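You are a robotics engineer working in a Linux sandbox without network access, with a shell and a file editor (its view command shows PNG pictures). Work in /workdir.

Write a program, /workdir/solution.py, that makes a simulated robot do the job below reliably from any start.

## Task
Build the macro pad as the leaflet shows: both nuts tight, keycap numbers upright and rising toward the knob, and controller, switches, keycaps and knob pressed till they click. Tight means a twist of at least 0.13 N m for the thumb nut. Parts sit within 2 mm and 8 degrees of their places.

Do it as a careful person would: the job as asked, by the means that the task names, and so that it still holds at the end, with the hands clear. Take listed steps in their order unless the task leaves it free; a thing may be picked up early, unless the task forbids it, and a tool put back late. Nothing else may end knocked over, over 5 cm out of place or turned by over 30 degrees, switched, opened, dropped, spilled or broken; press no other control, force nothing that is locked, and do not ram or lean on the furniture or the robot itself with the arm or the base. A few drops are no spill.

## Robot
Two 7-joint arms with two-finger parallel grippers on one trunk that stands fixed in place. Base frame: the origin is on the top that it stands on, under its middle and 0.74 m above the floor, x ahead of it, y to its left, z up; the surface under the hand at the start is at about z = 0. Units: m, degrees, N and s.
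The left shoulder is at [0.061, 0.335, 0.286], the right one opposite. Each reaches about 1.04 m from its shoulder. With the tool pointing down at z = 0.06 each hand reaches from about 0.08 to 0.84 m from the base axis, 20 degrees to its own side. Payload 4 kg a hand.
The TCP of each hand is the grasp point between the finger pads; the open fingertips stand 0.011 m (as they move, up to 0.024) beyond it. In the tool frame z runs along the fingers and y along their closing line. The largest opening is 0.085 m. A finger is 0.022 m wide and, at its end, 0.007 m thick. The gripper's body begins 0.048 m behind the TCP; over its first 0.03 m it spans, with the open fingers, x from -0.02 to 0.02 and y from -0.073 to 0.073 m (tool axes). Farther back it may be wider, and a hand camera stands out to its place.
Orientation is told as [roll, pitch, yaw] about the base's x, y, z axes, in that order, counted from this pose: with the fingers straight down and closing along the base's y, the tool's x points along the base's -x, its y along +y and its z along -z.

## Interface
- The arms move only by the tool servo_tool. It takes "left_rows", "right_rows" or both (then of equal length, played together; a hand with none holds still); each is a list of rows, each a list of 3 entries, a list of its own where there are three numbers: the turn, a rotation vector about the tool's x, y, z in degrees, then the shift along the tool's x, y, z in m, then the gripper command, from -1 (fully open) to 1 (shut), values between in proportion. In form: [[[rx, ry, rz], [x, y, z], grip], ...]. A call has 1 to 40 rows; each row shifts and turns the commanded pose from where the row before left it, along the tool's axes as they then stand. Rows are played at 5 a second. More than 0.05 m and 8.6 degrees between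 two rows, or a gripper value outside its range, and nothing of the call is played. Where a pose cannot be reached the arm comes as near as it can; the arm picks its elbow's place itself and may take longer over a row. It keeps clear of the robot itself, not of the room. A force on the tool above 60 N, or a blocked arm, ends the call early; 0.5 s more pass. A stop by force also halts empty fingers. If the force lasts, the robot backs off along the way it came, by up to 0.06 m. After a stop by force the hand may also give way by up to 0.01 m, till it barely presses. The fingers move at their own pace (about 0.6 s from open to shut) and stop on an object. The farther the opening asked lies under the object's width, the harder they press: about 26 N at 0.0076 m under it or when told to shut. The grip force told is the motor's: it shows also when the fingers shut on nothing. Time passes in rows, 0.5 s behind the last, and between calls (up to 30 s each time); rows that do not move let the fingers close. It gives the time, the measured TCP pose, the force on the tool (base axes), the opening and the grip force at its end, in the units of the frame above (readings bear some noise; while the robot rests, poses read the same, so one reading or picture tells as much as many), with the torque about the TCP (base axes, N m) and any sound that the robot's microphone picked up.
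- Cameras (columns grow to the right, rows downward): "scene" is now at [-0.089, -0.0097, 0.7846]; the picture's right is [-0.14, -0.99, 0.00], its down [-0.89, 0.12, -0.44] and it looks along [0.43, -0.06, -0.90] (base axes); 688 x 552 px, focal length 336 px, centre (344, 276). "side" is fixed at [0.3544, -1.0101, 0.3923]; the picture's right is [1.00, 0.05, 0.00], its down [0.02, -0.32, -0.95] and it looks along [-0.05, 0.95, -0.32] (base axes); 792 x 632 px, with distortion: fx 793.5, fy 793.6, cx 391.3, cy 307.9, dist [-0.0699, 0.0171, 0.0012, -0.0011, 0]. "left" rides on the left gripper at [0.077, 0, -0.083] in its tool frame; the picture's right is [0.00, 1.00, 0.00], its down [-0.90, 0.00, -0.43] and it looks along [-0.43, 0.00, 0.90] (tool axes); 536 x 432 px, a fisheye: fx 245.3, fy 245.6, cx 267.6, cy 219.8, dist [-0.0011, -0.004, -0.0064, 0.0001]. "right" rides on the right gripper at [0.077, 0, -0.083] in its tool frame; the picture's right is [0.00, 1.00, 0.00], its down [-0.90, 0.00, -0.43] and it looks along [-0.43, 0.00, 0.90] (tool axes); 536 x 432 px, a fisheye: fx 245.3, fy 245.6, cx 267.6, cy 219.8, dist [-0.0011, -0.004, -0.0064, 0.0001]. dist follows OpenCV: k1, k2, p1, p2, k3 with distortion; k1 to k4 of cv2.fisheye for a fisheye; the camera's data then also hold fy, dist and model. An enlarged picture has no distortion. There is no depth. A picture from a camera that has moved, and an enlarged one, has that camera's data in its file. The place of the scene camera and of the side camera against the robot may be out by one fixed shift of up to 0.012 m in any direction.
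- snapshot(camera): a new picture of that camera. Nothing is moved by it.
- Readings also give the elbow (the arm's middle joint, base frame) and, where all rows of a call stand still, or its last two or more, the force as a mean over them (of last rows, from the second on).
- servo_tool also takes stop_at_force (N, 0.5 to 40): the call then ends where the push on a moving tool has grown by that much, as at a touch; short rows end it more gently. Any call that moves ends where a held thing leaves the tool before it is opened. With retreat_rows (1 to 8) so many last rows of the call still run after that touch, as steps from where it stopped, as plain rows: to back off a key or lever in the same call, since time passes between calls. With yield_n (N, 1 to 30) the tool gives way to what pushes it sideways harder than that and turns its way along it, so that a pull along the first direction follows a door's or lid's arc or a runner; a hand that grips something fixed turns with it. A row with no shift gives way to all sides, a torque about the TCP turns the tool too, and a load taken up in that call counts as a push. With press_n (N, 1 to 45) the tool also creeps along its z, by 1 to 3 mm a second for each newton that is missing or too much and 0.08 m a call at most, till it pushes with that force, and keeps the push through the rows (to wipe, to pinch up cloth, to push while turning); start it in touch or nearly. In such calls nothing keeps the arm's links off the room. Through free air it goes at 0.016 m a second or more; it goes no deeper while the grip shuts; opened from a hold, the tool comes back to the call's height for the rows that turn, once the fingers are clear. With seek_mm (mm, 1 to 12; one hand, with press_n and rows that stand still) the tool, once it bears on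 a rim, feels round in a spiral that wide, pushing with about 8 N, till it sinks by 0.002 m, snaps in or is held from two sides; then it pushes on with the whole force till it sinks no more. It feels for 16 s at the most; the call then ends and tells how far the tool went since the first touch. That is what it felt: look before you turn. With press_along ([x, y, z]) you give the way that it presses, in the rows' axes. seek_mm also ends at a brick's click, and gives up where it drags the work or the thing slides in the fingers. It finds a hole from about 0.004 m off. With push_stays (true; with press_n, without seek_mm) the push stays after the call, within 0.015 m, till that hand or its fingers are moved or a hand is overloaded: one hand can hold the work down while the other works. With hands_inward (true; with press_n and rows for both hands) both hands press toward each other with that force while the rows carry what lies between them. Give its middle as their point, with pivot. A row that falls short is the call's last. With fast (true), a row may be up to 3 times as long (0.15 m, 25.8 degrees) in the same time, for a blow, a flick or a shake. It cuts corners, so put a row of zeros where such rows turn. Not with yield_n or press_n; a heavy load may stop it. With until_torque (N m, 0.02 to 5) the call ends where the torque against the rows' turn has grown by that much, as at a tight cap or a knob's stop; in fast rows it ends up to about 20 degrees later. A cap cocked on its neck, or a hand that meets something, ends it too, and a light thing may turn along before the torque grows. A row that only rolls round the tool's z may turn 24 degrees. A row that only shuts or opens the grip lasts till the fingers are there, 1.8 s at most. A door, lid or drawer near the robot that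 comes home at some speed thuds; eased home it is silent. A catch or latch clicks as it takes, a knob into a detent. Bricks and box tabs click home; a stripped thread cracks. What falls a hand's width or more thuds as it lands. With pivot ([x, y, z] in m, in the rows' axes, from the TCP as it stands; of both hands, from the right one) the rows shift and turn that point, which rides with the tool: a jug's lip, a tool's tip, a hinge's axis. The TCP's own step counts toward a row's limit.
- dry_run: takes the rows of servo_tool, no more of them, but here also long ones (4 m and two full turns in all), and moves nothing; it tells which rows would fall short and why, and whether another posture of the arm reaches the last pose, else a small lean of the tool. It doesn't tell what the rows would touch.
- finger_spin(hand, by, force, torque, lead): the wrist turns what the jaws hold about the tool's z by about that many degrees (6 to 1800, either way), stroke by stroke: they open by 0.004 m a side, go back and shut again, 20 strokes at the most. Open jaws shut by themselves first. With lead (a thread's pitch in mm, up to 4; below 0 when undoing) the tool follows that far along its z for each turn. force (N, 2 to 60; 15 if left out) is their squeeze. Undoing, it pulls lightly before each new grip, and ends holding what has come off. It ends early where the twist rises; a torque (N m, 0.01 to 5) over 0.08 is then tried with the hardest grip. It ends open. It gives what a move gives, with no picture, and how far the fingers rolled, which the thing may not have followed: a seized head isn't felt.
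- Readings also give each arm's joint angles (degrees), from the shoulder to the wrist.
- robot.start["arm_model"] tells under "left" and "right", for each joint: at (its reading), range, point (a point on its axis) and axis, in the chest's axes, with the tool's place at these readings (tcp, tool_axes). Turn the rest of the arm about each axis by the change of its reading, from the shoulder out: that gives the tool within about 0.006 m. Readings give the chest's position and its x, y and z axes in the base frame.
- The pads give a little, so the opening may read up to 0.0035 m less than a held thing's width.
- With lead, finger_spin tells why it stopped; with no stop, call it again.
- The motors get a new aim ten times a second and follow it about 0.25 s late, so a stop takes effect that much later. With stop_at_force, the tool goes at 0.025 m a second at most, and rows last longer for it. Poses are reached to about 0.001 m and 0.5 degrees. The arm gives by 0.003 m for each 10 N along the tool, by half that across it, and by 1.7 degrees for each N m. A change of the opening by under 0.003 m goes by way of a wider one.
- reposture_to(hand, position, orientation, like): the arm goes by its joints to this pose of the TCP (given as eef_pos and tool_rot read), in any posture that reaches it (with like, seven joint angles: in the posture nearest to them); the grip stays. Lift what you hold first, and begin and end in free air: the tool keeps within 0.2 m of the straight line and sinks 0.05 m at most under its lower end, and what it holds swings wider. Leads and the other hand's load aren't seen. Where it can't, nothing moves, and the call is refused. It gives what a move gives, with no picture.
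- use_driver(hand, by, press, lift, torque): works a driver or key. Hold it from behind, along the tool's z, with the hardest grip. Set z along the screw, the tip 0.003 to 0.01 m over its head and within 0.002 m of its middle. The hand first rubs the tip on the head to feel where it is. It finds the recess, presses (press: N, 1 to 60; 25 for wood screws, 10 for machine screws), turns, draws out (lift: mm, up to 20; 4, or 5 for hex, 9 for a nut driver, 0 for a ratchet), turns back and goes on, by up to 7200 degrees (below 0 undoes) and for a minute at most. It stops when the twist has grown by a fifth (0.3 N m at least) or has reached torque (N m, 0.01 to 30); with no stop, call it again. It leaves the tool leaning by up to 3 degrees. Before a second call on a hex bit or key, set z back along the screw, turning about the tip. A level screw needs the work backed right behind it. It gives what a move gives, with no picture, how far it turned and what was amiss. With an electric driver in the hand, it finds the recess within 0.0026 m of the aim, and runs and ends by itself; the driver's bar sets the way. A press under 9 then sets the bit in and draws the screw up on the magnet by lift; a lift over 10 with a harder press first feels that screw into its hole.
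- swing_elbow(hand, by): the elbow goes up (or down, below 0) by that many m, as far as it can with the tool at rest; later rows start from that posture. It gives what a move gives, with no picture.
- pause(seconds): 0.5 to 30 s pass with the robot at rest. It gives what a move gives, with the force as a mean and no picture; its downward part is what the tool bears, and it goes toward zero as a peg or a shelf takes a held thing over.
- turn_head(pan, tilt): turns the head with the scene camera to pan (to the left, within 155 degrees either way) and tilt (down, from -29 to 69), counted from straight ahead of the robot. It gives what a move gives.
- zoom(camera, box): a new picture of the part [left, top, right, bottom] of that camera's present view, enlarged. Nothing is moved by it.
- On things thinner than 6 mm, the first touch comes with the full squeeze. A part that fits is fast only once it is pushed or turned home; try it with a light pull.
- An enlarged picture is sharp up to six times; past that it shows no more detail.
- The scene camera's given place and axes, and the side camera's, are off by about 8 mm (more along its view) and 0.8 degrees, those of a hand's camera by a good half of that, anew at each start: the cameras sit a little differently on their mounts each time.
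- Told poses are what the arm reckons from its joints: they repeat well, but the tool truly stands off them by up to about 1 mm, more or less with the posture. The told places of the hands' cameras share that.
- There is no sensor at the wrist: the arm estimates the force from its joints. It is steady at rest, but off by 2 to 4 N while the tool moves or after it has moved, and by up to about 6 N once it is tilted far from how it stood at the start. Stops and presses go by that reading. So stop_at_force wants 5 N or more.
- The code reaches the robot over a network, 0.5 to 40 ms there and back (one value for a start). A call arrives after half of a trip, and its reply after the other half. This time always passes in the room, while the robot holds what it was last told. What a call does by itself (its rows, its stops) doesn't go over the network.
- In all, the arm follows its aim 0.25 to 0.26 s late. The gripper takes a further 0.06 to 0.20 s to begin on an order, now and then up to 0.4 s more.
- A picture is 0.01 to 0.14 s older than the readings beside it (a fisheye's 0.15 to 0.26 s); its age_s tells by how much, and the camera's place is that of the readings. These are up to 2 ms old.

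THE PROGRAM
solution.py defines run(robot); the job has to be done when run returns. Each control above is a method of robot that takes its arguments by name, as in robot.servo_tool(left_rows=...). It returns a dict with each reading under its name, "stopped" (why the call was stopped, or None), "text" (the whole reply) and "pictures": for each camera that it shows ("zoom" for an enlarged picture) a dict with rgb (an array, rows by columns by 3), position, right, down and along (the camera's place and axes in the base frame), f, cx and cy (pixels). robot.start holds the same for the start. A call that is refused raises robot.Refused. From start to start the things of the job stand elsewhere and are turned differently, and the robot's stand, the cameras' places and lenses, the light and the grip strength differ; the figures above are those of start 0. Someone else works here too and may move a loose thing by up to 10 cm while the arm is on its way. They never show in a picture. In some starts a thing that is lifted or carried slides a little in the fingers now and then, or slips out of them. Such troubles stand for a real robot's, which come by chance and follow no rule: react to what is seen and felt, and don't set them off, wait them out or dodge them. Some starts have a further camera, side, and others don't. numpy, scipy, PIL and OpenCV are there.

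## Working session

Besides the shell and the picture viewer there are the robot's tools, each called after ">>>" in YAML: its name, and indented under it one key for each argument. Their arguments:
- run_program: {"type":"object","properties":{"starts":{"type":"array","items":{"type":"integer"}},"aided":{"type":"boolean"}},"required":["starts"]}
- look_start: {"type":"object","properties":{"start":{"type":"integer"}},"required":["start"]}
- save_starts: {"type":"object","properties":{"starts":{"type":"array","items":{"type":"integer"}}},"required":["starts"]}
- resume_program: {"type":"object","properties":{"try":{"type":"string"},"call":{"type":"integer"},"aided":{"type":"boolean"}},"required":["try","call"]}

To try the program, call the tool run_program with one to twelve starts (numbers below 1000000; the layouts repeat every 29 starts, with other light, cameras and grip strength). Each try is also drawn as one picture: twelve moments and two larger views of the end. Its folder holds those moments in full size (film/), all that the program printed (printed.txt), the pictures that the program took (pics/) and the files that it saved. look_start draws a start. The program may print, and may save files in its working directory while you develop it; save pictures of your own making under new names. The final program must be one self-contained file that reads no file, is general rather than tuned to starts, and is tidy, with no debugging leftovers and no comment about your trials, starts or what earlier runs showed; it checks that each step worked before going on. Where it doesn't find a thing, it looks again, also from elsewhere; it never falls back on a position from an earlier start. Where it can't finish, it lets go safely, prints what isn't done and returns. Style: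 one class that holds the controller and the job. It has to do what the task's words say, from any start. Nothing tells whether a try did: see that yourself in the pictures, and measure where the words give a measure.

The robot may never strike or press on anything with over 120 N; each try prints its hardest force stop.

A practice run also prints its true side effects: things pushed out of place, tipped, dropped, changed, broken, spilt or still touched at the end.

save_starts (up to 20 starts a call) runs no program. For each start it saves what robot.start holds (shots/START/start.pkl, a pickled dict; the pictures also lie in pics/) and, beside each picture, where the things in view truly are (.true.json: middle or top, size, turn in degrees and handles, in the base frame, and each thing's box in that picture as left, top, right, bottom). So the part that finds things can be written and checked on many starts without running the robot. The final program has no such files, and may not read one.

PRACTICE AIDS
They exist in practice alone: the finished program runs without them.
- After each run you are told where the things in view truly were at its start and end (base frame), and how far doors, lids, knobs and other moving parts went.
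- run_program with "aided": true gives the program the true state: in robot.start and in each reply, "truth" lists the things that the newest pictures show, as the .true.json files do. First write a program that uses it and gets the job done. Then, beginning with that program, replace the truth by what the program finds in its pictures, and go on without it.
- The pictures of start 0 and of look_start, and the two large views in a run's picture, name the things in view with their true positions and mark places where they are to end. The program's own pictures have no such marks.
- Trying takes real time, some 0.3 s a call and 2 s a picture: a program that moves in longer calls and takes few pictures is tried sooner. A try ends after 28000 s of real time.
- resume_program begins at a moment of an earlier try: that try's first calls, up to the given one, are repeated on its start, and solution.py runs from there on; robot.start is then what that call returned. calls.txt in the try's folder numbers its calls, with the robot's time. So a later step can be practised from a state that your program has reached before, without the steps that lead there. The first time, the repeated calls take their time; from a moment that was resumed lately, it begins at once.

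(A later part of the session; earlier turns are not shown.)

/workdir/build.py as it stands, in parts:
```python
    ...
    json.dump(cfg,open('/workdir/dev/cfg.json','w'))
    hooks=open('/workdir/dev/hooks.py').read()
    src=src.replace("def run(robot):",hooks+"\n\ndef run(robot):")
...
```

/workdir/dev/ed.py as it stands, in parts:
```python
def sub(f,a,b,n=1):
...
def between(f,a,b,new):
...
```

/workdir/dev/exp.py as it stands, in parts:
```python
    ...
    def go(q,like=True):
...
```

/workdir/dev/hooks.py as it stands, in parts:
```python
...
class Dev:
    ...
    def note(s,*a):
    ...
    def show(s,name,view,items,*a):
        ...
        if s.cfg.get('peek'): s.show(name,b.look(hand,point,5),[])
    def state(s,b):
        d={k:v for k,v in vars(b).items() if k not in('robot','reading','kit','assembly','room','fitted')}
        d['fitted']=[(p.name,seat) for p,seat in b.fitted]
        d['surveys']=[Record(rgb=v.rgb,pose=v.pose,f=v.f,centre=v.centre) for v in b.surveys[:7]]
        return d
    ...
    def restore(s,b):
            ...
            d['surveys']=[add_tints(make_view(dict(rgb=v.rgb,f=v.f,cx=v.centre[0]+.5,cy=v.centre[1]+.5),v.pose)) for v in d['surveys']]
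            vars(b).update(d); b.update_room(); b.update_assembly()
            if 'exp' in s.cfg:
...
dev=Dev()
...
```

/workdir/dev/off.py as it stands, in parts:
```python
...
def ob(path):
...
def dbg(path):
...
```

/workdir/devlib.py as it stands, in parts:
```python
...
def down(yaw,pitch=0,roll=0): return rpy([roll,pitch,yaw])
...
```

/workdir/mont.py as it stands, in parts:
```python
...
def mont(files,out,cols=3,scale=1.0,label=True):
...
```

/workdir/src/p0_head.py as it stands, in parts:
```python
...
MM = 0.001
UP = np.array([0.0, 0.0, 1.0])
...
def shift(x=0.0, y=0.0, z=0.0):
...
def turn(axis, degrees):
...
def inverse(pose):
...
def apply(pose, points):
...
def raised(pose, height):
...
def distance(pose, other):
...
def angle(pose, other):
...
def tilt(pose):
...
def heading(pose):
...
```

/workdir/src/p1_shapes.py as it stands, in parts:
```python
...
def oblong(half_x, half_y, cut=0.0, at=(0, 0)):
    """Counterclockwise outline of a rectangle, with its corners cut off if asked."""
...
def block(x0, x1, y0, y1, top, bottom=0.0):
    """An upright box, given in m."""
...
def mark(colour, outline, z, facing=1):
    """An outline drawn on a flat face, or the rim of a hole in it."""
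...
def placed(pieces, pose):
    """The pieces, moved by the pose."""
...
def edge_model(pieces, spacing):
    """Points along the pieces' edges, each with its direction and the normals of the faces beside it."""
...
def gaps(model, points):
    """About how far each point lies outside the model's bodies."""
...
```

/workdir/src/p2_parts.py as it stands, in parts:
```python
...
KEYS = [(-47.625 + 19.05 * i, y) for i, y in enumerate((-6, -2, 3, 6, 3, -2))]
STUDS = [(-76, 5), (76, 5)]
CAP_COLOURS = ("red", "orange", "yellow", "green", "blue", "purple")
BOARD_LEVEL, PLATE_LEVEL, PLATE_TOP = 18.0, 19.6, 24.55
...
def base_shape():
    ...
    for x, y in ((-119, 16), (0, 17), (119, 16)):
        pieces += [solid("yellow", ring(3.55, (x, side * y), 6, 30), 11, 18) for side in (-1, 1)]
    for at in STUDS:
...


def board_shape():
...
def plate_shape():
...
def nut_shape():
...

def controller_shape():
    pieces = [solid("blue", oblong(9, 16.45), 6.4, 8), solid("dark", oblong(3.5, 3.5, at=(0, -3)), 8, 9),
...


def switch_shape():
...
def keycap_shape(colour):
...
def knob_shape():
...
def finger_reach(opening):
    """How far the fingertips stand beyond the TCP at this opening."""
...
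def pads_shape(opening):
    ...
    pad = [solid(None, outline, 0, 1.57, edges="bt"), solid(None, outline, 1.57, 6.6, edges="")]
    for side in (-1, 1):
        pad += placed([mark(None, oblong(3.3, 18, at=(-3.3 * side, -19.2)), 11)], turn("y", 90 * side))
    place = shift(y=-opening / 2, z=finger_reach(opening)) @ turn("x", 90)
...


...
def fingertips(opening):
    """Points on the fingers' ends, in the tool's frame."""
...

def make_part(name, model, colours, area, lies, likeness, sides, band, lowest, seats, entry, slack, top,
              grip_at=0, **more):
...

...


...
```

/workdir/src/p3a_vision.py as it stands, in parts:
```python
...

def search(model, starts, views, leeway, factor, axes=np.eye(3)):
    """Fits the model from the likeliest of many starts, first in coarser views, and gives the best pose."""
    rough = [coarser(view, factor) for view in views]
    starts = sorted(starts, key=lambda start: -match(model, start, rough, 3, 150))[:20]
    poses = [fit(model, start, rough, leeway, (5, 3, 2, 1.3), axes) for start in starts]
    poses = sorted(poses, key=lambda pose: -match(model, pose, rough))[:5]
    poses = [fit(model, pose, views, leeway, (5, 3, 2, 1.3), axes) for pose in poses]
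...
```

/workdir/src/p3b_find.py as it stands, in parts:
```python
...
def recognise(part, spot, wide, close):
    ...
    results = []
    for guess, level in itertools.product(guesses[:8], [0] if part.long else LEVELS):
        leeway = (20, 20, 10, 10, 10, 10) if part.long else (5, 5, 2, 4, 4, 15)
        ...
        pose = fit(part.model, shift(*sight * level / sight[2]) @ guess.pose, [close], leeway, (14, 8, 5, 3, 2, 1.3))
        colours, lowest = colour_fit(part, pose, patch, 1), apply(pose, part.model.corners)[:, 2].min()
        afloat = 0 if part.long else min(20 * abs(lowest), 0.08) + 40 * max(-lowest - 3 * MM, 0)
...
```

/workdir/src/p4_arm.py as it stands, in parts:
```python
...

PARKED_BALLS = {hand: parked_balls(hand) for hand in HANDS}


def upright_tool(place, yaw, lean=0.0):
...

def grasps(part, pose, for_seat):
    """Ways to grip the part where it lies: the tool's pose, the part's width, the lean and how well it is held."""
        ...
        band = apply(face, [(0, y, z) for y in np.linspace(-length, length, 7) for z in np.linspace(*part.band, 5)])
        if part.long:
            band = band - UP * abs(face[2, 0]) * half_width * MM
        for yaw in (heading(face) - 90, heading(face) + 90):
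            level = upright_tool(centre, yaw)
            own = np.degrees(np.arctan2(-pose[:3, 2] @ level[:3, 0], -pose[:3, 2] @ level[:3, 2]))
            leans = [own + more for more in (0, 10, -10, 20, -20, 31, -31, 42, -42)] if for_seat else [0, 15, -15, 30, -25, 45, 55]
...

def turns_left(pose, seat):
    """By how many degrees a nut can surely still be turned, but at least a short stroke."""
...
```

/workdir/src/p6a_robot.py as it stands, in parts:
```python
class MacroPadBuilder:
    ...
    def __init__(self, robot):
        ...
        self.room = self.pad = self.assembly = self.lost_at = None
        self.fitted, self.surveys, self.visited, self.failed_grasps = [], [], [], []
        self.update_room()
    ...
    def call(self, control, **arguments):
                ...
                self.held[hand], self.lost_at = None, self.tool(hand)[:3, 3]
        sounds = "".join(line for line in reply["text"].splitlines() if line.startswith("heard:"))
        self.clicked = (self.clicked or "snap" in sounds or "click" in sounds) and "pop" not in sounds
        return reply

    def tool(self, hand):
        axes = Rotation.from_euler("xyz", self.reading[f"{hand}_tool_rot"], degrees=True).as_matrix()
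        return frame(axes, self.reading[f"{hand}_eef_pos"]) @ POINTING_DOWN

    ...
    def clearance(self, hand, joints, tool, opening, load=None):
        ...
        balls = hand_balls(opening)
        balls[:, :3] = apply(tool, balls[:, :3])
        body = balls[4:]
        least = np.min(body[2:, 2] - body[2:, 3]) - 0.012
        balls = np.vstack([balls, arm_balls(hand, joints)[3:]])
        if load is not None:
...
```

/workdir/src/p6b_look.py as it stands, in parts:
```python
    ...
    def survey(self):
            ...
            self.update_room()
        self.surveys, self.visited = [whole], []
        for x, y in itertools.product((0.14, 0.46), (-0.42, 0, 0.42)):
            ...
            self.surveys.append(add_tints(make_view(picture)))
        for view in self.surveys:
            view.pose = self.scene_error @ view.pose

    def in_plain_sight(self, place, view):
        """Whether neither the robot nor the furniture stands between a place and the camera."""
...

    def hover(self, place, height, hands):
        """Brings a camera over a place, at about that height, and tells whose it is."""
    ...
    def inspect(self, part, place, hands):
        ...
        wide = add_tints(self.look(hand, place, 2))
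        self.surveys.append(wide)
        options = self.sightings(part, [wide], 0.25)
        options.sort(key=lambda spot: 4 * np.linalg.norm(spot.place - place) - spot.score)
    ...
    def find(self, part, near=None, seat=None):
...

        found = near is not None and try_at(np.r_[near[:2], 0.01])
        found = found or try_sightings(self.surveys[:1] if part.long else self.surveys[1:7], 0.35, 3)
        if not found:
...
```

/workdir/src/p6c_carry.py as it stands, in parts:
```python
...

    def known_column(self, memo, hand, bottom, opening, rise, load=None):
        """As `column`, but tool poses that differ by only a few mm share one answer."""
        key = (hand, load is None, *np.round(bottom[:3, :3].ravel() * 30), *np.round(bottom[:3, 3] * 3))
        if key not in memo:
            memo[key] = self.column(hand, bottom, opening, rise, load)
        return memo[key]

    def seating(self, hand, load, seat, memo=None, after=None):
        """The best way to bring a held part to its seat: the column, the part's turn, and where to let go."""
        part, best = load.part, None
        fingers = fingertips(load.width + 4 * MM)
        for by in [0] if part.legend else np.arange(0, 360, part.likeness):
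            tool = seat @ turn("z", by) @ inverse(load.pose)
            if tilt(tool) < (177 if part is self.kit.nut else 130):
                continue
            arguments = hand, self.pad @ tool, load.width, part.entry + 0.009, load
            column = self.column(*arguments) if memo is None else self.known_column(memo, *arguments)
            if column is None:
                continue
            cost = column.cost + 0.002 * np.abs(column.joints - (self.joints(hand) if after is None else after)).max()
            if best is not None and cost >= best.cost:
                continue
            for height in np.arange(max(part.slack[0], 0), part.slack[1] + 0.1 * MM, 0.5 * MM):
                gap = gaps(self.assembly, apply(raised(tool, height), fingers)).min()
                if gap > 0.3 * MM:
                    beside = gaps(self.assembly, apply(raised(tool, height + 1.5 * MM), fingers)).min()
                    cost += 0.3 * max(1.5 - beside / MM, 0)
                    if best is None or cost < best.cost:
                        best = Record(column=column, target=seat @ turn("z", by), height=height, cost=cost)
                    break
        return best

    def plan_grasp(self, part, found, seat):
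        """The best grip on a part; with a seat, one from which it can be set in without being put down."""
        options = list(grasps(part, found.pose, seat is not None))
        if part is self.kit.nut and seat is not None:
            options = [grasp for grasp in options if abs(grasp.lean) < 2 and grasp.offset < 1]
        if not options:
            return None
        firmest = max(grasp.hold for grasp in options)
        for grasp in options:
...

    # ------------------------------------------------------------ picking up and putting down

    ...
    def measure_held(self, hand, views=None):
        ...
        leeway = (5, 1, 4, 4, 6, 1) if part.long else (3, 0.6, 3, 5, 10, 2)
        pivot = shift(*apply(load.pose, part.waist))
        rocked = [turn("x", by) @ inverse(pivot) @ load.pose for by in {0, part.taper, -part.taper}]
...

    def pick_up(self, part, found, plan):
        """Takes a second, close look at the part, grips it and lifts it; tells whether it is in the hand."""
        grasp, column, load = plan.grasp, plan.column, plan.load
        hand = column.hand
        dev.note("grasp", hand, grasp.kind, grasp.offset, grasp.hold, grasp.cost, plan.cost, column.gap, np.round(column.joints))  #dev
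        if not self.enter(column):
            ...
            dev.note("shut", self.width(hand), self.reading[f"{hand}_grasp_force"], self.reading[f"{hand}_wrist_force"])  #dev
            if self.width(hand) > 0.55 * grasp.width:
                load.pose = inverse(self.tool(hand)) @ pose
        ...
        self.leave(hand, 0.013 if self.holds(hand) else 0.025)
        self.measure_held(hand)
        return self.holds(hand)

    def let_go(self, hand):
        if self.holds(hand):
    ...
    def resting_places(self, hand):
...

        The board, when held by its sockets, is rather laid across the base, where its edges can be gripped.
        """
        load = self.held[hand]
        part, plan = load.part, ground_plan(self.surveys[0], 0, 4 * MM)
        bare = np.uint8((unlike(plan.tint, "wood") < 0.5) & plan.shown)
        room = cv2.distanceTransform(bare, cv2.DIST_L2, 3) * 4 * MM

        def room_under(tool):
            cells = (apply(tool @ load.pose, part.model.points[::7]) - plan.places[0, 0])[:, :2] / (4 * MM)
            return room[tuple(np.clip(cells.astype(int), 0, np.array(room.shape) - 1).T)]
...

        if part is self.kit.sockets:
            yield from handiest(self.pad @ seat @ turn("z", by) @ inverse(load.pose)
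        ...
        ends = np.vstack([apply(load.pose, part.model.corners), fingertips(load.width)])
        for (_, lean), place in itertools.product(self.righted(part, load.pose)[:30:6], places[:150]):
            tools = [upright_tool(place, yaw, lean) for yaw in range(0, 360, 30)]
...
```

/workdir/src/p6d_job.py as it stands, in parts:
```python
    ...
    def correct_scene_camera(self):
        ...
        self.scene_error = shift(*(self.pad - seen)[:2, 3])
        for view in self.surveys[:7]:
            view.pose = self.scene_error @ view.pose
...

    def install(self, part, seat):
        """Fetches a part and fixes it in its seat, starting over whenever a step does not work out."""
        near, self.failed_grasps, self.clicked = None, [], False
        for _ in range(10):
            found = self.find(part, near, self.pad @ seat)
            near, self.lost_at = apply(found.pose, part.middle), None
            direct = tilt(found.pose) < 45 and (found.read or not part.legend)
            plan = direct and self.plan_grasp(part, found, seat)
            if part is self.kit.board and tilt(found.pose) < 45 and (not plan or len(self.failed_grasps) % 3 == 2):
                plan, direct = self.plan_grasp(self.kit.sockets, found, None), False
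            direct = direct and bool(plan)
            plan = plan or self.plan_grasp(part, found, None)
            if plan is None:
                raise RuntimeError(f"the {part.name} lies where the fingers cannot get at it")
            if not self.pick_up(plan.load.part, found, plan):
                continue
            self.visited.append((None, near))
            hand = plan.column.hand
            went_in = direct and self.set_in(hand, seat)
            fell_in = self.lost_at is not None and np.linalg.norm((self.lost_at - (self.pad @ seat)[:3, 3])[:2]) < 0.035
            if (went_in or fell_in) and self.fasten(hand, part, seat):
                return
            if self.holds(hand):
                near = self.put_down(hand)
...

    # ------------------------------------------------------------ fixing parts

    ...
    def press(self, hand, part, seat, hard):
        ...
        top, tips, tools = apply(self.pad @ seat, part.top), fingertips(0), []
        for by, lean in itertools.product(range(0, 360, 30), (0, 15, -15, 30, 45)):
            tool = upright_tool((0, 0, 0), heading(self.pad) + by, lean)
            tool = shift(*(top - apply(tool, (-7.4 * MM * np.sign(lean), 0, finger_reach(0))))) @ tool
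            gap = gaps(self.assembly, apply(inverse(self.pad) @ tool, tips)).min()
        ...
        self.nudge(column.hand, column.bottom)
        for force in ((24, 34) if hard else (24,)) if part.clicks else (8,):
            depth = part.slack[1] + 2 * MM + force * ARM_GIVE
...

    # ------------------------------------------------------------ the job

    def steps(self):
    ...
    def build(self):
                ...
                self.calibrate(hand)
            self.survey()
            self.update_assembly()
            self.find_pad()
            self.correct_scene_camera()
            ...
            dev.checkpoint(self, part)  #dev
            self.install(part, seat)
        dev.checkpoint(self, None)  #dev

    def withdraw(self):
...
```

View /tmp/m.jpg

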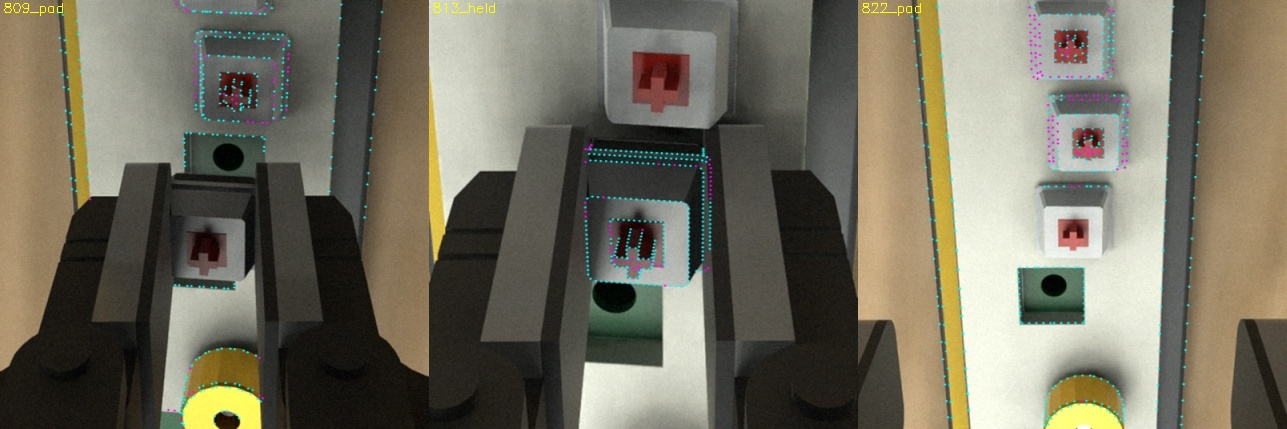

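```bash
cd /workdir && cat > /tmp/e1.py <<'E'
exec(open('/workdir/dev/ed.py').read())
P2,P3,P4,A,B,C,D='src/p2_parts.py','src/p3b_find.py','src/p4_arm.py','src/p6a_robot.py','src/p6b_look.py','src/p6c_carry.py','src/p6d_job.py'
between(P2,"def make_part(",None,'''def side(heading, half_width, half_length, x=0.0):
    """Two opposite faces of a part that may be gripped: across which heading, their size, and where along its x."""
    return Record(heading=heading, width=2 * half_width * MM, half_length=half_length * MM, x=x * MM)


def make_part(name, model, colours, area, lies, likeness, sides, band, lowest, seats, entry, slack, top, **more):
    """What the robot knows of a kind of part (mm and degrees).

    colours, area: how it shows from above. lies: how it can rest, as (heading of the tilt's axis, tilt).
    likeness: the turn after which its shape is the same. band: the heights between which the pads hold it.
    lowest: how low on it the fingertips may be. entry: how far above its seat it first meets it.
    slack: the least and the most that it may be above its seat when let go. top: where to press on it.
    taper: how its faces slope. clear: the share of its edges that a picture must show.
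    started: the height under which it is surely in its seat. calm: the tilts at which it may be laid down.
    slope: how far from level the line across the gripped faces may be. firm: the least hold that will do.
    """
    restings = [turn("x", by) @ turn("z", -about) for about, by in lies]
    restings = [raised(pose, -apply(pose, model.corners)[:, 2].min()) for pose in restings]
    low, high = model.corners.min(0), model.corners.max(0)
    usual = dict(long=False, round=False, legend=False, clicks=False, taper=0, clear=0.58, started=(entry - 1) * MM,
                 calm=(0, 18), slope=0.15, firm=0.02)
    return Record(**{**usual, **more}, name=name, model=model, colours=colours, area=area, restings=restings,
                  likeness=likeness, sides=sides, band=np.multiply(band, MM), lowest=lowest * MM,
                  middle=(low + high) / 2, radius=np.linalg.norm(high - low) / 2, entry=entry * MM,
                  seats=[shift(*np.multiply(seat, MM)) for seat in seats], slack=np.multiply(slack, MM),
                  top=np.multiply(top, MM))


def make_kit():
    """The parts. `board_end` is the board as gripped by its sockets or encoder, to be laid across the base."""
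    flat, board = dict(long=True, clear=0.68, started=6 * MM, calm=(0, 0)), board_shape()
    return Record(
        base=make_part("base", base_shape(), ("dark", "yellow"), 15700, [(0, 0)], 360, [], (1, 10), 1,
                       [], 0, (0, 0), (0, 0, 11), long=True, clear=0.55),
        board=make_part("board", board, ("green",), 11000, [(0, 0)], 360, [side(90, 22, 60)], (0, 1.6), -4,
                        [(0, 0, BOARD_LEVEL)], 16, (-1, 4), (0, 0, 1.6), firm=0.62, **flat),
        board_end=make_part("board", board, ("green",), 11000, [(0, 0)], 360,
                            [side(90, 17.2, 10, -112), side(0, 9.8, 10, -112), side(0, 6, 5, 112), side(90, 6, 5, 112)],
                            (1.6, 6.6), 2.1, itertools.product((-37, 37), (-90, -20, 20, 90), [11]), 25, (0, 0),
                            (0, 0, 1.6), **flat),
        plate=make_part("plate", plate_shape(), ("grey",), 7600, [(0, 0)], 360, [side(90, 22, 45)], (0, 5), 0.8,
                        [(0, 0, PLATE_LEVEL)], 14.4, (-1, 4), (0, -10, 5), slope=0.5, **flat),
        nut=make_part("nut", nut_shape(), ("yellow",), 260, [(0, 0), (11.25, 90), (0, 180)], 22.5,
                      [side(by, 8.83, 1.7) for by in np.arange(11.25, 180, 22.5)], (2.5, 11.5), 2.5,
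                      [(*at, PLATE_TOP) for at in STUDS], 9.5, (0, 4), (0, 0, 12),
                      round=True, started=6.5 * MM, clear=0.55),
        controller=make_part("controller", controller_shape(), ("blue",), 480,
                             [(0, 0), (0, 180), (90, 101), (270, 101)], 360, [side(0, 9, 11), side(90, 16.9, 6)],
                             (4.5, 8), 4, [(-112, 0, BOARD_LEVEL + 2.6)], 4, (1.5, 2), (0, -2, 9), clicks=True),
        switch=make_part("switch", switch_shape(), ("grey", "red"), 250, [(0, by) for by in (0, 31.3, 74, 110, 136)],
                         90, [side(0, 7.8, 7), side(90, 7.8, 7)], (0, 1), -2.2, [(*at, PLATE_TOP) for at in KEYS],
                         8, (2, 4), (0, 0, 10.25), clicks=True, taper=11.8, started=5 * MM, clear=0.52, calm=(26, 33)),
        caps=[make_part(f"keycap F{i + 1}", keycap_shape(colour), (colour,), 330, [(0, 0), (0, 97.8), (0, 180)], 90,
                        [side(0, 9, 7), side(90, 9, 7)], (1, 11.7), 2, [(*KEYS[i], PLATE_TOP + 6.5)], 4, (1.5, 2),
                        (0, 0, 11.7), clicks=True, taper=7.8, legend=True)
              for i, colour in enumerate(CAP_COLOURS)],
        knob=make_part("knob", knob_shape(), ("grey",), 260, [(0, 0), (0, 90), (0, 180)], 15,
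                       [side(by, 9.9, 1.3) for by in np.arange(7.5, 180, 15)], (1, 15), 3, [(112, 0, BOARD_LEVEL + 12)],
                       10, (2.5, 3.5), (0, 0, 16), clicks=True, round=True, clear=0.5))
''')
sub(P2,"    for side in (-1, 1):\n        pad += placed([mark(None, oblong(3.3, 18, at=(-3.3 * side, -19.2)), 11)], turn(\"y\", 90 * side))","    for way in (-1, 1):\n        pad += placed([mark(None, oblong(3.3, 18, at=(-3.3 * way, -19.2)), 11)], turn(\"y\", 90 * way))")
sub(P2,'(x, side * y), 6, 30), 11, 18) for side in (-1, 1)]','(x, way * y), 6, 30), 11, 18) for way in (-1, 1)]')
sub(P2,"def side(heading, half_width, half_length, x=0.0):","def faces(across, half_width, half_length, x=0.0):")
sub(P2,"Record(heading=heading, width","Record(across=across, width")
sub(P2,"side(","faces(",2)
between(P4,"def grasps(","def turns_left(",'''def square_holds(part, pose):
    """Where the pads may lie flat on the part: the closing line's heading, the width, and points of the faces."""
    for pair, along in itertools.product(part.sides, np.arange(-60, 61, 15) * MM if part.long else [0]):
        face = pose @ shift(pair.x) @ turn("z", pair.across) @ shift(y=along)
        slope, length = abs(face[2, 0]), min(pair.half_length, 0.011)
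        if slope <= part.slope and abs(along) <= pair.half_length:
            band = apply(face, [(0, y, z) for y in np.linspace(-length, length, 7) for z in np.linspace(*part.band, 5)])
            yield Record(heading=heading(face), width=pair.width, centre=band.mean(0),
                         band=band - UP * slope * pair.width / 2 * part.long,
                         cost=7.5 * abs(along) + 6 * slope * part.long + 0.5 * (pair.x > 0))


def skewed_holds(part, pose):
    """Holds on a small part from every side, for where its faces cannot be got at."""
    corners, middle = apply(pose, part.model.corners), apply(pose, part.middle)
    for by in range(0, 180, 20):
        line = turn("z", by)[:3, 0]
        span = (corners - middle) @ line
        band = middle + np.array(list(itertools.product((-4, 0, 4), repeat=3))) * MM
        yield Record(heading=by, width=np.ptp(span), centre=middle + line * (span.min() + span.max()) / 2,
                     band=band, cost=40 * np.ptp(span) - 0.6)


def grasps(part, pose, holds, for_seat):
    """Ways to grip the part where it lies, each with the tool's pose, its lean and how much of the faces it covers."""
    floor = 0.0 if part.long else max(apply(pose, part.model.corners)[:, 2].min(), 0.0)
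    across, deep = np.meshgrid([0] if part.long else np.arange(-8, 8.1, 2), np.arange(-12, 10.1, 0.4), indexing="ij")
    offsets = np.stack([across, np.zeros_like(across), deep], -1) * MM
    for hold, facing in itertools.product(holds, (-90, 90)):
        tip, yaw = finger_reach(hold.width), hold.heading + facing
        level = upright_tool(hold.centre, yaw)
        own = np.degrees(np.arctan2(-pose[:3, 2] @ level[:3, 0], -pose[:3, 2] @ level[:3, 2]))
        slants = [0] if part.long else (0, 10, -10, 20, -20, 31, -31, 42, -42)
        leans = own + np.array(slants) if for_seat else [own * part.long, 15, -15, 30, -25, -33, 45, 55]
        for lean in (lean for lean in leans if -36 <= lean <= 58):
            start = upright_tool(hold.centre, yaw, lean) @ shift(z=-tip)
            corners = apply(start, offsets[..., None, :] + [(-0.011, 0, tip), (0.011, 0, tip)])
            free = (corners[..., 2].min(-1) > floor + 0.7 * MM) & (deep < 6.1 + 4 * part.long)
            if for_seat or part.long:
                free &= apply(inverse(pose), corners)[..., 2].min(-1) > part.lowest
            inside = apply(inverse(start), hold.band) - offsets[..., None, :]
            bite = np.minimum(0.011 - np.abs(inside[..., 0]), tip - inside[..., 2])
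            covers = np.clip(bite / (3 * MM), 0, 1).mean(-1) * free
            for i, j in enumerate(np.argmax(covers + 0.001 * free * deep, axis=1)):
                if covers[i, j] > part.firm:
                    yield Record(tool=start @ shift(*offsets[i, j]), width=hold.width, lean=lean, slant=lean - own,
                                 kind=(round(yaw), round(lean)),  #dev
                                 cover=covers[i, j], offset=abs(across[i, j]), cost=hold.cost,
                                 waist=apply(inverse(pose), hold.centre))


def putting_leans(load):
    """The tool's leans for laying a held part down, each after how badly it would then land; the best first."""
    part, leans = load.part, np.arange(-36, 59, 2)
    ups = np.c_[np.sin(np.radians(leans)), 0 * leans, -np.cos(np.radians(leans))]
    tilts = np.degrees(np.arccos(np.clip(ups @ load.pose[:3, 2], -1, 1)))
    falls = (apply(load.pose, part.model.corners) @ ups.T).min(0) - (fingertips(load.width) @ ups.T).min(0)
    off = np.abs(tilts - np.clip(tilts, *part.calm)) + 0.1 * np.abs(tilts - part.calm[0])
    return sorted(zip(off + 0.02 * np.abs(leans) + 2.5 * np.maximum(falls, 0) / MM, leans))


''')
sub(P4,"for side in (-1, 1):\n        balls[:0] = [(x, side *","for side in (-1, 1):\n        balls[:0] = [(x, side *")
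# robot
between(A,"        sounds = ","    def tool(",'''        sounds = "".join(line for line in reply["text"].splitlines() if line.startswith("heard:"))
        self.clicked = (self.clicked or "snap" in sounds or "click" in sounds) and "pop" not in sounds
        if "pop" in sounds:
            self.pops.append(min((self.tool(hand)[:3, 3] for hand in HANDS), key=lambda place: place[2]))
        return reply

''')
sub(A,"self.fitted, self.surveys, self.visited, self.failed_grasps = [], [], [], []","self.fitted, self.surveys, self.visited, self.failed_grasps, self.pops = [], [], [], [], []")
sub(A,'''        balls[:, :3] = apply(tool, balls[:, :3])
        body = balls[4:]
        least = np.min(body[2:, 2] - body[2:, 3]) - 0.012
''','''        behind = balls[:, 2] < -0.04
        balls[:, :3] = apply(tool, balls[:, :3])
        body = balls[behind]
        least = np.min(body[:, 2] - body[:, 3]) - 0.012
        if self.pad is not None:
            least = min(least, np.min(gaps(PAD_BULK, apply(inverse(self.pad), body[:, :3])) - body[:, 3]))
''')
sub(P4,"PARKED_BALLS = {hand: parked_balls(hand) for hand in HANDS}\n","PARKED_BALLS = {hand: parked_balls(hand) for hand in HANDS}\nPAD_BULK = edge_model([block(-0.126, 0.126, -0.022, 0.022, 0.036)], 1000)\n")
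# looking
between(B,"    def in_plain_sight(","    def hover(",'''    def credit(self, part, place, view):
        """From 1 down to 0, how far to believe a sighting: not where the robot, the room or the pad may be the cause."""
        ray = np.linspace(place, view.pose[:3, 3], 60)
        if place[0] < -0.08 or any(gaps(model, apply(inverse(pose), ray)).min() < 0.005 for model, pose in view.covers):
            return 0.0
        credit = np.interp(gaps(self.room, ray[:40]).min(), (-0.02, -0.015, 0.004), (0, 0.6, 1))
        if self.pad is not None and not part.long and gaps(PAD_BULK, apply(inverse(self.pad), ray[:3])).min() < 0.008:
            credit *= 0.5
        return credit

    def sightings(self, part, views, least):
        """Spots in the views where the part may lie, the likeliest first."""
        known = [apply(self.pad @ seat, other.middle) for other, seat in self.fitted if not (other.long or part.long)]
        known += [place for name, place in self.visited if name == part.name]
        found, result = [(spot, view) for view in views for spot in spots(part, view) if spot.score > least], []
        for spot, view in found:
            spot.score *= self.credit(part, spot.place, view)
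        for spot, _ in sorted(found, key=lambda pair: -pair[0].score):
            apart = 0.03 if part.long else 0.013
            if spot.score > 0 and all(np.linalg.norm((spot.place - place)[:2]) > apart for place in known):
                known.append(spot.place)
                result.append(spot)
        return result

''')
sub(B,'''                if part.long:
                    tried = [place for name, place in self.visited if name == part.name]
                    options = [spot for spot in options
                               if all(np.linalg.norm(spot.place - place) > 0.03 for place in tried)]
''','')
sub(B,"        self.surveys.append(wide)\n","")
sub(B,"self.surveys[1:7]","self.surveys[1:]",2)
sub(D,"for view in self.surveys[:7]:","for view in self.surveys:")
sub(B,'''        found = near is not None and try_at(np.r_[near[:2], 0.01])
''','''        self.visited = []
        found = near is not None and try_at(np.r_[near[:2], 0.01])
''')
sub(B,"self.surveys, self.visited = [whole], []","self.surveys = [whole]")
sub(B,'''            self.survey()
            found = try''','''            self.survey()
            self.visited = [(name, place) for name, place in self.visited if near is None]
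            found = try''')
# recognise
between(P3,"    for guess, level in itertools.product(guesses[:8]","        colours, lowest =",'''    for guess, level in itertools.product(guesses[:8], (0, 0.015) if part.long else LEVELS):
        sight = close.pose[:3, 3] - guess.pose[:3, 3]
        pose = shift(*sight * level / sight[2]) @ guess.pose
        if part.long:
            starts = [pose @ shift(x * MM) @ turn("x", by) for x in range(-12, 13, 4) for by in (0, -15, 15)]
            starts.append(fit(part.model, pose, [close], (20, 20, 10, 10, 10, 10), (14, 8, 5)))
            pose = search(part.model, starts, [close], (10, 10, 8, 8, 8, 8), 2, most=8)
        else:
            pose = fit(part.model, pose, [close], (5, 5, 2, 4, 4, 15), (14, 8, 5, 3, 2, 1.3))
''')
sub('src/p3a_vision.py',"factor, axes=np.eye(3)):","factor, axes=np.eye(3), most=20):")
sub('src/p3a_vision.py',"rough, 3, 150))[:20]","rough, 3, 150))[:most]")
sub('src/p3a_vision.py',"-match(model, pose, rough))[:5]","-match(model, pose, rough))[:most // 4]")
# planning
between(C,"    def known_column(","    # ------------------------------------------------------------ picking",'''    def known_column(self, memo, hand, bottom, opening, rise, load=None):
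        """As `column`, but tool poses that differ by only a few mm share one answer."""
        key = (hand, load is None, *np.round(bottom[:3, :3].ravel() * 30), *np.round(bottom[:3, 3] / 0.012))
        if key not in memo:
            memo[key] = self.column(hand, bottom, opening, rise, load)
        return memo[key]

    def seating(self, hand, load, seat, memo=None, after=None):
        """The best way to bring a held part to its seat: the column, the part's turn, and where to let go."""
        part, best, fingers = load.part, None, fingertips(load.width + 4 * MM)
        heights = np.arange(max(part.slack[0], 0), part.slack[1] + 0.1 * MM, 0.5 * MM)
        for by in [0] if part.legend else np.arange(0, 360, part.likeness):
            tool = seat @ turn("z", by) @ inverse(load.pose)
            if tilt(tool) < (176 if part is self.kit.nut else 130):
                continue
            arguments = hand, self.pad @ tool, load.width, part.entry + 0.009, load
            column = self.column(*arguments) if memo is None else self.known_column(memo, *arguments)
            if column is None:
                continue
            cost = column.cost + 0.002 * np.abs(column.joints - (self.joints(hand) if after is None else after)).max()
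            if best is not None and cost >= best.cost:
                continue
            for height in heights:
                gap = gaps(self.assembly, apply(raised(tool, height), fingers)).min() / MM
                if gap > 0.7:
                    break
            beside = gaps(self.assembly, apply(raised(tool, height + 1.5 * MM), fingers)).min() / MM
            cost += 0.3 * max(1.5 - beside, 0) + 2 * max(0.5 - gap, 0)
            if gap > (0 if memo is not None else -1.5) and (best is None or cost < best.cost):
                best = Record(column=column, target=seat @ turn("z", by), height=height, cost=cost)
        return best

    def plan_grasp(self, part, found, holds, seat):
        """The best grip on a part; with a seat, one from which it can be set in without being put down."""
        options = list(grasps(part, found.pose, holds(part, found.pose), seat is not None))
        if part is self.kit.nut and seat is not None:
            options = [grasp for grasp in options if abs(grasp.slant) < 1 and grasp.offset < 1]
        firmest = max((grasp.cover for grasp in options), default=1)
        for grasp in options:
            grasp.opening = grasp.width + (0.014 if grasp.width > 0.04 else 0.009)
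            grasp.load = Record(part=part, pose=inverse(grasp.tool) @ found.pose, width=grasp.width, waist=grasp.waist,
                                clear=found.edges)
            grasp.cost += 2 * (1 - grasp.cover / firmest) * (not part.long) + 0.03 * grasp.offset
            grasp.cost += 0.005 * abs(grasp.lean) + 0.02 * max(-grasp.lean, 0)
            grasp.cost += 4 * crowding(part, found.pose, grasp.tool, grasp.opening, found.view)
            if seat is None:
                grasp.cost += 0.06 * putting_leans(grasp.load)[0][0]
            else:
                grasp.cost += 0.02 * abs(grasp.slant) + 0.02 * max(-grasp.slant, 0)
            for tool in self.failed_grasps:
                if distance(grasp.tool, tool) < 0.03 and abs(grasp.tool[:3, 1] @ tool[:3, 1]) > 0.95:
                    grasp.cost += 0.8 + (angle(grasp.tool, tool) < 12)
        memo, best = {}, None
        for grasp in sorted(options, key=lambda grasp: grasp.cost):
            if best is not None and grasp.cost + 0.1 > best.cost:
                break
            gap = gaps(self.assembly, apply(inverse(self.pad) @ grasp.tool, fingertips(grasp.opening))).min()
            for hand in HANDS:
                column = self.known_column(memo, hand, grasp.tool, grasp.opening, 0.025)
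                if column is None:
                    continue
                cost = grasp.cost + self.effort(column) + 0.4 * (hand != found.hand) + 3 * (gap < 0.5 * MM)
                if best is not None and cost >= best.cost:
                    continue
                way = Record(cost=0) if seat is None else self.seating(hand, grasp.load, seat, memo, column.joints)
                if way is not None and (best is None or cost + way.cost < best.cost):
                    exact = self.column(hand, grasp.tool, grasp.opening, 0.025)
                    best = Record(grasp=grasp, column=exact, seat=seat, cost=cost + way.cost) if exact else best
        return best

    def plan_pick(self, part, found, seat):
        """How to take a part: straight to its seat if that goes well, else so as to lay it down more handily first."""
        ways = [(0, part, square_holds, seat)] if found.read or not part.legend else []
        if part is self.kit.board:
            ways += [(3, self.kit.board_end, square_holds, None), (4, part, square_holds, None)]
        else:
            ways += [(3, part, square_holds, None)] + [(4.5, part, skewed_holds, None)] * (not part.long)
        best = None
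        for handicap, handled, holds, goal in ways:
            plan = (best is None or best.cost > handicap) and self.plan_grasp(handled, found, holds, goal)
            if plan and (best is None or plan.cost + handicap < best.cost):
                best, plan.cost = plan, plan.cost + handicap
        if best is None:
            raise RuntimeError(f"the {part.name} lies where the fingers cannot get at it")
        return best

''')
sub(C,"apply(load.pose, part.waist)","apply(load.pose, load.waist)",2)
sub(C,'''    def pick_up(self, part, found, plan):
        """Takes a second, close look at the part, grips it and lifts it; tells whether it is in the hand."""
        grasp, column, load = plan.grasp, plan.column, plan.load
        hand = column.hand
        dev.note("grasp", hand, grasp.kind, grasp.offset, grasp.hold,''','''    def pick_up(self, found, plan):
        """Takes a second, close look at the part, grips it and lifts it; tells whether it is in the hand."""
        grasp, column, load = plan.grasp, plan.column, plan.grasp.load
        hand, part = column.hand, load.part
        dev.note("grasp", hand, "seat" if plan.seat is not None else "move", grasp.kind, round(grasp.offset), grasp.cover,''')
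sub(C,"if self.width(hand) > 0.55 * grasp.width:","if self.width(hand) > (0.55 * grasp.width if part.long else 4 * MM):")
sub(C,'''        self.measure_held(hand)
        return self.holds(hand)
''','''        self.measure_held(hand)
        dev.drop(self, hand)  #dev
        return self.holds(hand)
''')
sub(C,"kit.sockets","kit.board_end")
sub(C,"The board, when held by its sockets, is","The board, when held by an end, is")
sub(C,'''        part, plan = load.part, ground_plan(self.surveys[0], 0, 4 * MM)
        bare = np.uint8((unlike(plan.tint, "wood") < 0.5) & plan.shown)
        room = cv2.distanceTransform(bare, cv2.DIST_L2, 3) * 4 * MM
''','''        part, plan = load.part, ground_plan(self.surveys[0], 0, 4 * MM)
        smooth = sample(self.surveys[0].sharpness, project(self.surveys[0], plan.places)) < 0.08
        bare = np.uint8((unlike(plan.tint, "wood") < 0.5) & smooth & plan.shown)
        bare[gaps(PAD_BULK, apply(inverse(self.pad), plan.places.reshape(-1, 3))).reshape(bare.shape) < 0.01] = 0
        room = cv2.distanceTransform(bare, cv2.DIST_L2, 3) * 4 * MM
''')
sub(C,"self.righted(part, load.pose)[:30:6]","putting_leans(load)[:30:3]")
between(D,"    def install(","    # ------------------------------------------------------------ fixing",'''    def install(self, part, seat):
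        """Fetches a part and fixes it in its seat, starting over whenever a step does not work out."""
        near, self.failed_grasps, self.clicked = None, [], False
        for _ in range(14):
            found = self.find(part, near, self.pad @ seat)
            near, self.lost_at = apply(found.pose, part.middle), None
            plan = self.plan_pick(part, found, seat)
            hand = plan.column.hand
            picked = self.pick_up(found, plan)
            if picked or self.lost_at is not None:
                for view in self.surveys:
                    view.covers.append((part.model, found.pose))
            went_in = picked and plan.seat is not None and self.set_in(hand, seat)
            fell_in = self.lost_at is not None and np.linalg.norm((self.lost_at - (self.pad @ seat)[:3, 3])[:2]) < 0.035
            if (went_in or fell_in) and self.fasten(hand, part, seat):
                return
            if self.holds(hand):
                near = self.put_down(hand)
            elif picked or self.lost_at is not None:
                near = (self.pad @ seat)[:3, 3] if self.lost_at is None else self.lost_at
        raise RuntimeError(f"the {part.name} would not go into its place")

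''')
sub(D,"apply(tool, (-7.4 * MM * np.sign(lean), 0, finger_reach(0)))","apply(tool, (-7.4 * MM * np.sign(lean), aside, finger_reach(0)))")
sub(D,"        for by, lean in itertools.product(range(0, 360, 30), (0, 15","        aside = 3.4 * MM * (part is self.kit.switch)  # one finger only, lest the stem wedge between the two\n        for by, lean in itertools.product(range(0, 360, 30), (0, 15")
sub(D,"((24, 34) if hard else (24,))","((24, 32) if hard else (24,))")
sub(D,'''            self.install(part, seat)
''','''            self.install(part, seat)
            self.press_loosened()
''')
sub(D,'''    # ------------------------------------------------------------ the job
''','''    def press_loosened(self):
        """Where something was heard to pop, presses the parts that were fitted before once more."""
        tops = {tuple(np.round(seat[:2, 3], 3)): (part, seat) for part, seat in self.fitted[:-1] if part.clicks}
        for _ in range(3):
            pops, self.pops = self.pops, []
            for part, seat in tops.values():
                covered = distance(seat, self.fitted[-1][1]) < 0.008
                if not covered and any(np.linalg.norm((pop - (self.pad @ seat)[:3, 3])[:2]) < 0.03 for pop in pops):
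                    self.leave(self.press(min(HANDS, key=self.is_parked), part, seat, False), 0)

    # ------------------------------------------------------------ the job
''')
sub('dev/hooks.py',"    def state(s,b):","""    def drop(s,b,hand):
        load=b.held[hand]; key=len(b.fitted)
        if load and key in s.cfg.get('drop',[]) and key not in s.__dict__.setdefault('dropped',set()):
            s.dropped.add(key); rng=np.random.default_rng(key+int(1e4*abs(b.pad[0,3])))
            b.glide(hand,b.aim[hand]@turn('y',rng.uniform(-10,25)))
            b.let_go(hand); b.lost_at=b.tool(hand)[:3,3]; s.note('DROPPED',b.lost_at)
    def state(s,b):""")
sub('dev/hooks.py',"d['surveys']=[Record(rgb=v.rgb,pose=v.pose,f=v.f,centre=v.centre) for v in b.surveys[:7]]","d['surveys']=[Record(rgb=v.rgb,pose=v.pose,f=v.f,centre=v.centre) for v in b.surveys[:7]]; d['covers']=b.surveys[0].covers")
sub('dev/hooks.py',"            vars(b).update(d);","            for v in d['surveys']: v.covers=list(d.get('covers',[]))\n            vars(b).update(d);")
E
python3 /tmp/e1.py && python3 build.py && cat > /tmp/t.py <<'E'
exec(open('/workdir/dev/off.py').read())
from mont import mont
def st(run,c): return max((f for f in glob.glob(f'runs/{run}/state_*.pkl') if int(f.split('_')[-1][:-4])<=c),key=lambda f:int(f.split('_')[-1][:-4]))
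for run,f,name,si in (('028_start0','046_board','board',0),('028_start16','041_board','board',0),('028_start19','430_controller','controller',0),('028_start12','605_switch','switch',2),('028_start10','548_switch','switch',0),('028_start5','628_switch','switch',3),('028_start5','723_switch','switch',3),('028_start3','755_switch','switch',4)):
    b=ob(st(run,int(f[:3]))); v=dbg(f'runs/{run}/dbg/{f}.pkl'); part=getattr(b.kit,name); b.failed_grasps=[]
    found=Record(pose=v.poses[0],view=v,edges=0.8,hand='left',read=False); t=time.time()
    try:
        p=b.plan_pick(part,found,part.seats[si]); g=p.grasp
        print(run,name,p.column.hand,p.seat is not None,g.kind,g.offset,'w',round(g.width,3),'cover',round(g.cover,2),round(g.cost,2),round(p.cost,2),'gap',round(p.column.gap,3),np.round(putting_leans(g.load)[0],1),round(time.time()-t,1))
    except RuntimeError as e: print(run,e,time.time()-t)
ims=[]
for s in (0,5,10,13,16,19):
    b=ob(st(f'028_start{s}',30)); plan=ground_plan(b.surveys[0],0,4*MM)
    smooth = sample(b.surveys[0].sharpness, project(b.surveys[0], plan.places)) < 0.08
    bare=(unlike(plan.tint, "wood") < 0.5) & smooth & plan.shown
    im=sample(b.surveys[0].rgb,project(b.surveys[0],plan.places))[:,:,::-1].copy(); im[~bare]//=2; im[~bare,2]+=80; ims.append(im[200::-1,::-1][:,50:-50].copy())
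mont(ims,'/tmp/m.jpg',3,1.4)
E
python3 /tmp/t.py
```

```text
1874 lines
028_start0 board left True (-17, 1) 0 w 0.044 cover 0.71 0.61 1.06 gap 0.051 [2.4 2. ] 0.2
028_start16 board left False (1, -15) 0 w 0.02 cover 0.05 0.65 3.81 gap 0.057 [  0.8 -34. ] 0.0
028_start19 controller right True (-17, -4) 6.0 w 0.034 cover 0.48 0.71 2.5 gap 0.003 [0.1 0. ] 0.2
028_start12 switch right False (-30, -15) 0.0 w 0.02 cover 0.82 0.81 6.68 gap 0.005 [0. 0.] 1.7
028_start10 switch left False (-119, -15) 4.0 w 0.016 cover 0.58 1.39 4.52 gap 0.039 [ 5.9 58. ] 0.4
028_start5 switch left False (-91, -15) 4.0 w 0.016 cover 0.58 1.75 4.86 gap 0.021 [ 6. 58.] 0.4
028_start5 switch left True (88, -33) 4.0 w 0.016 cover 0.1 1.79 2.51 gap 0.036 [ 0.3 16. ] 0.1
028_start3 switch left True (213, 32) 2.0 w 0.016 cover 0.78 0.22 0.55 gap 0.04 [ 0.5 26. ] 0.0
```

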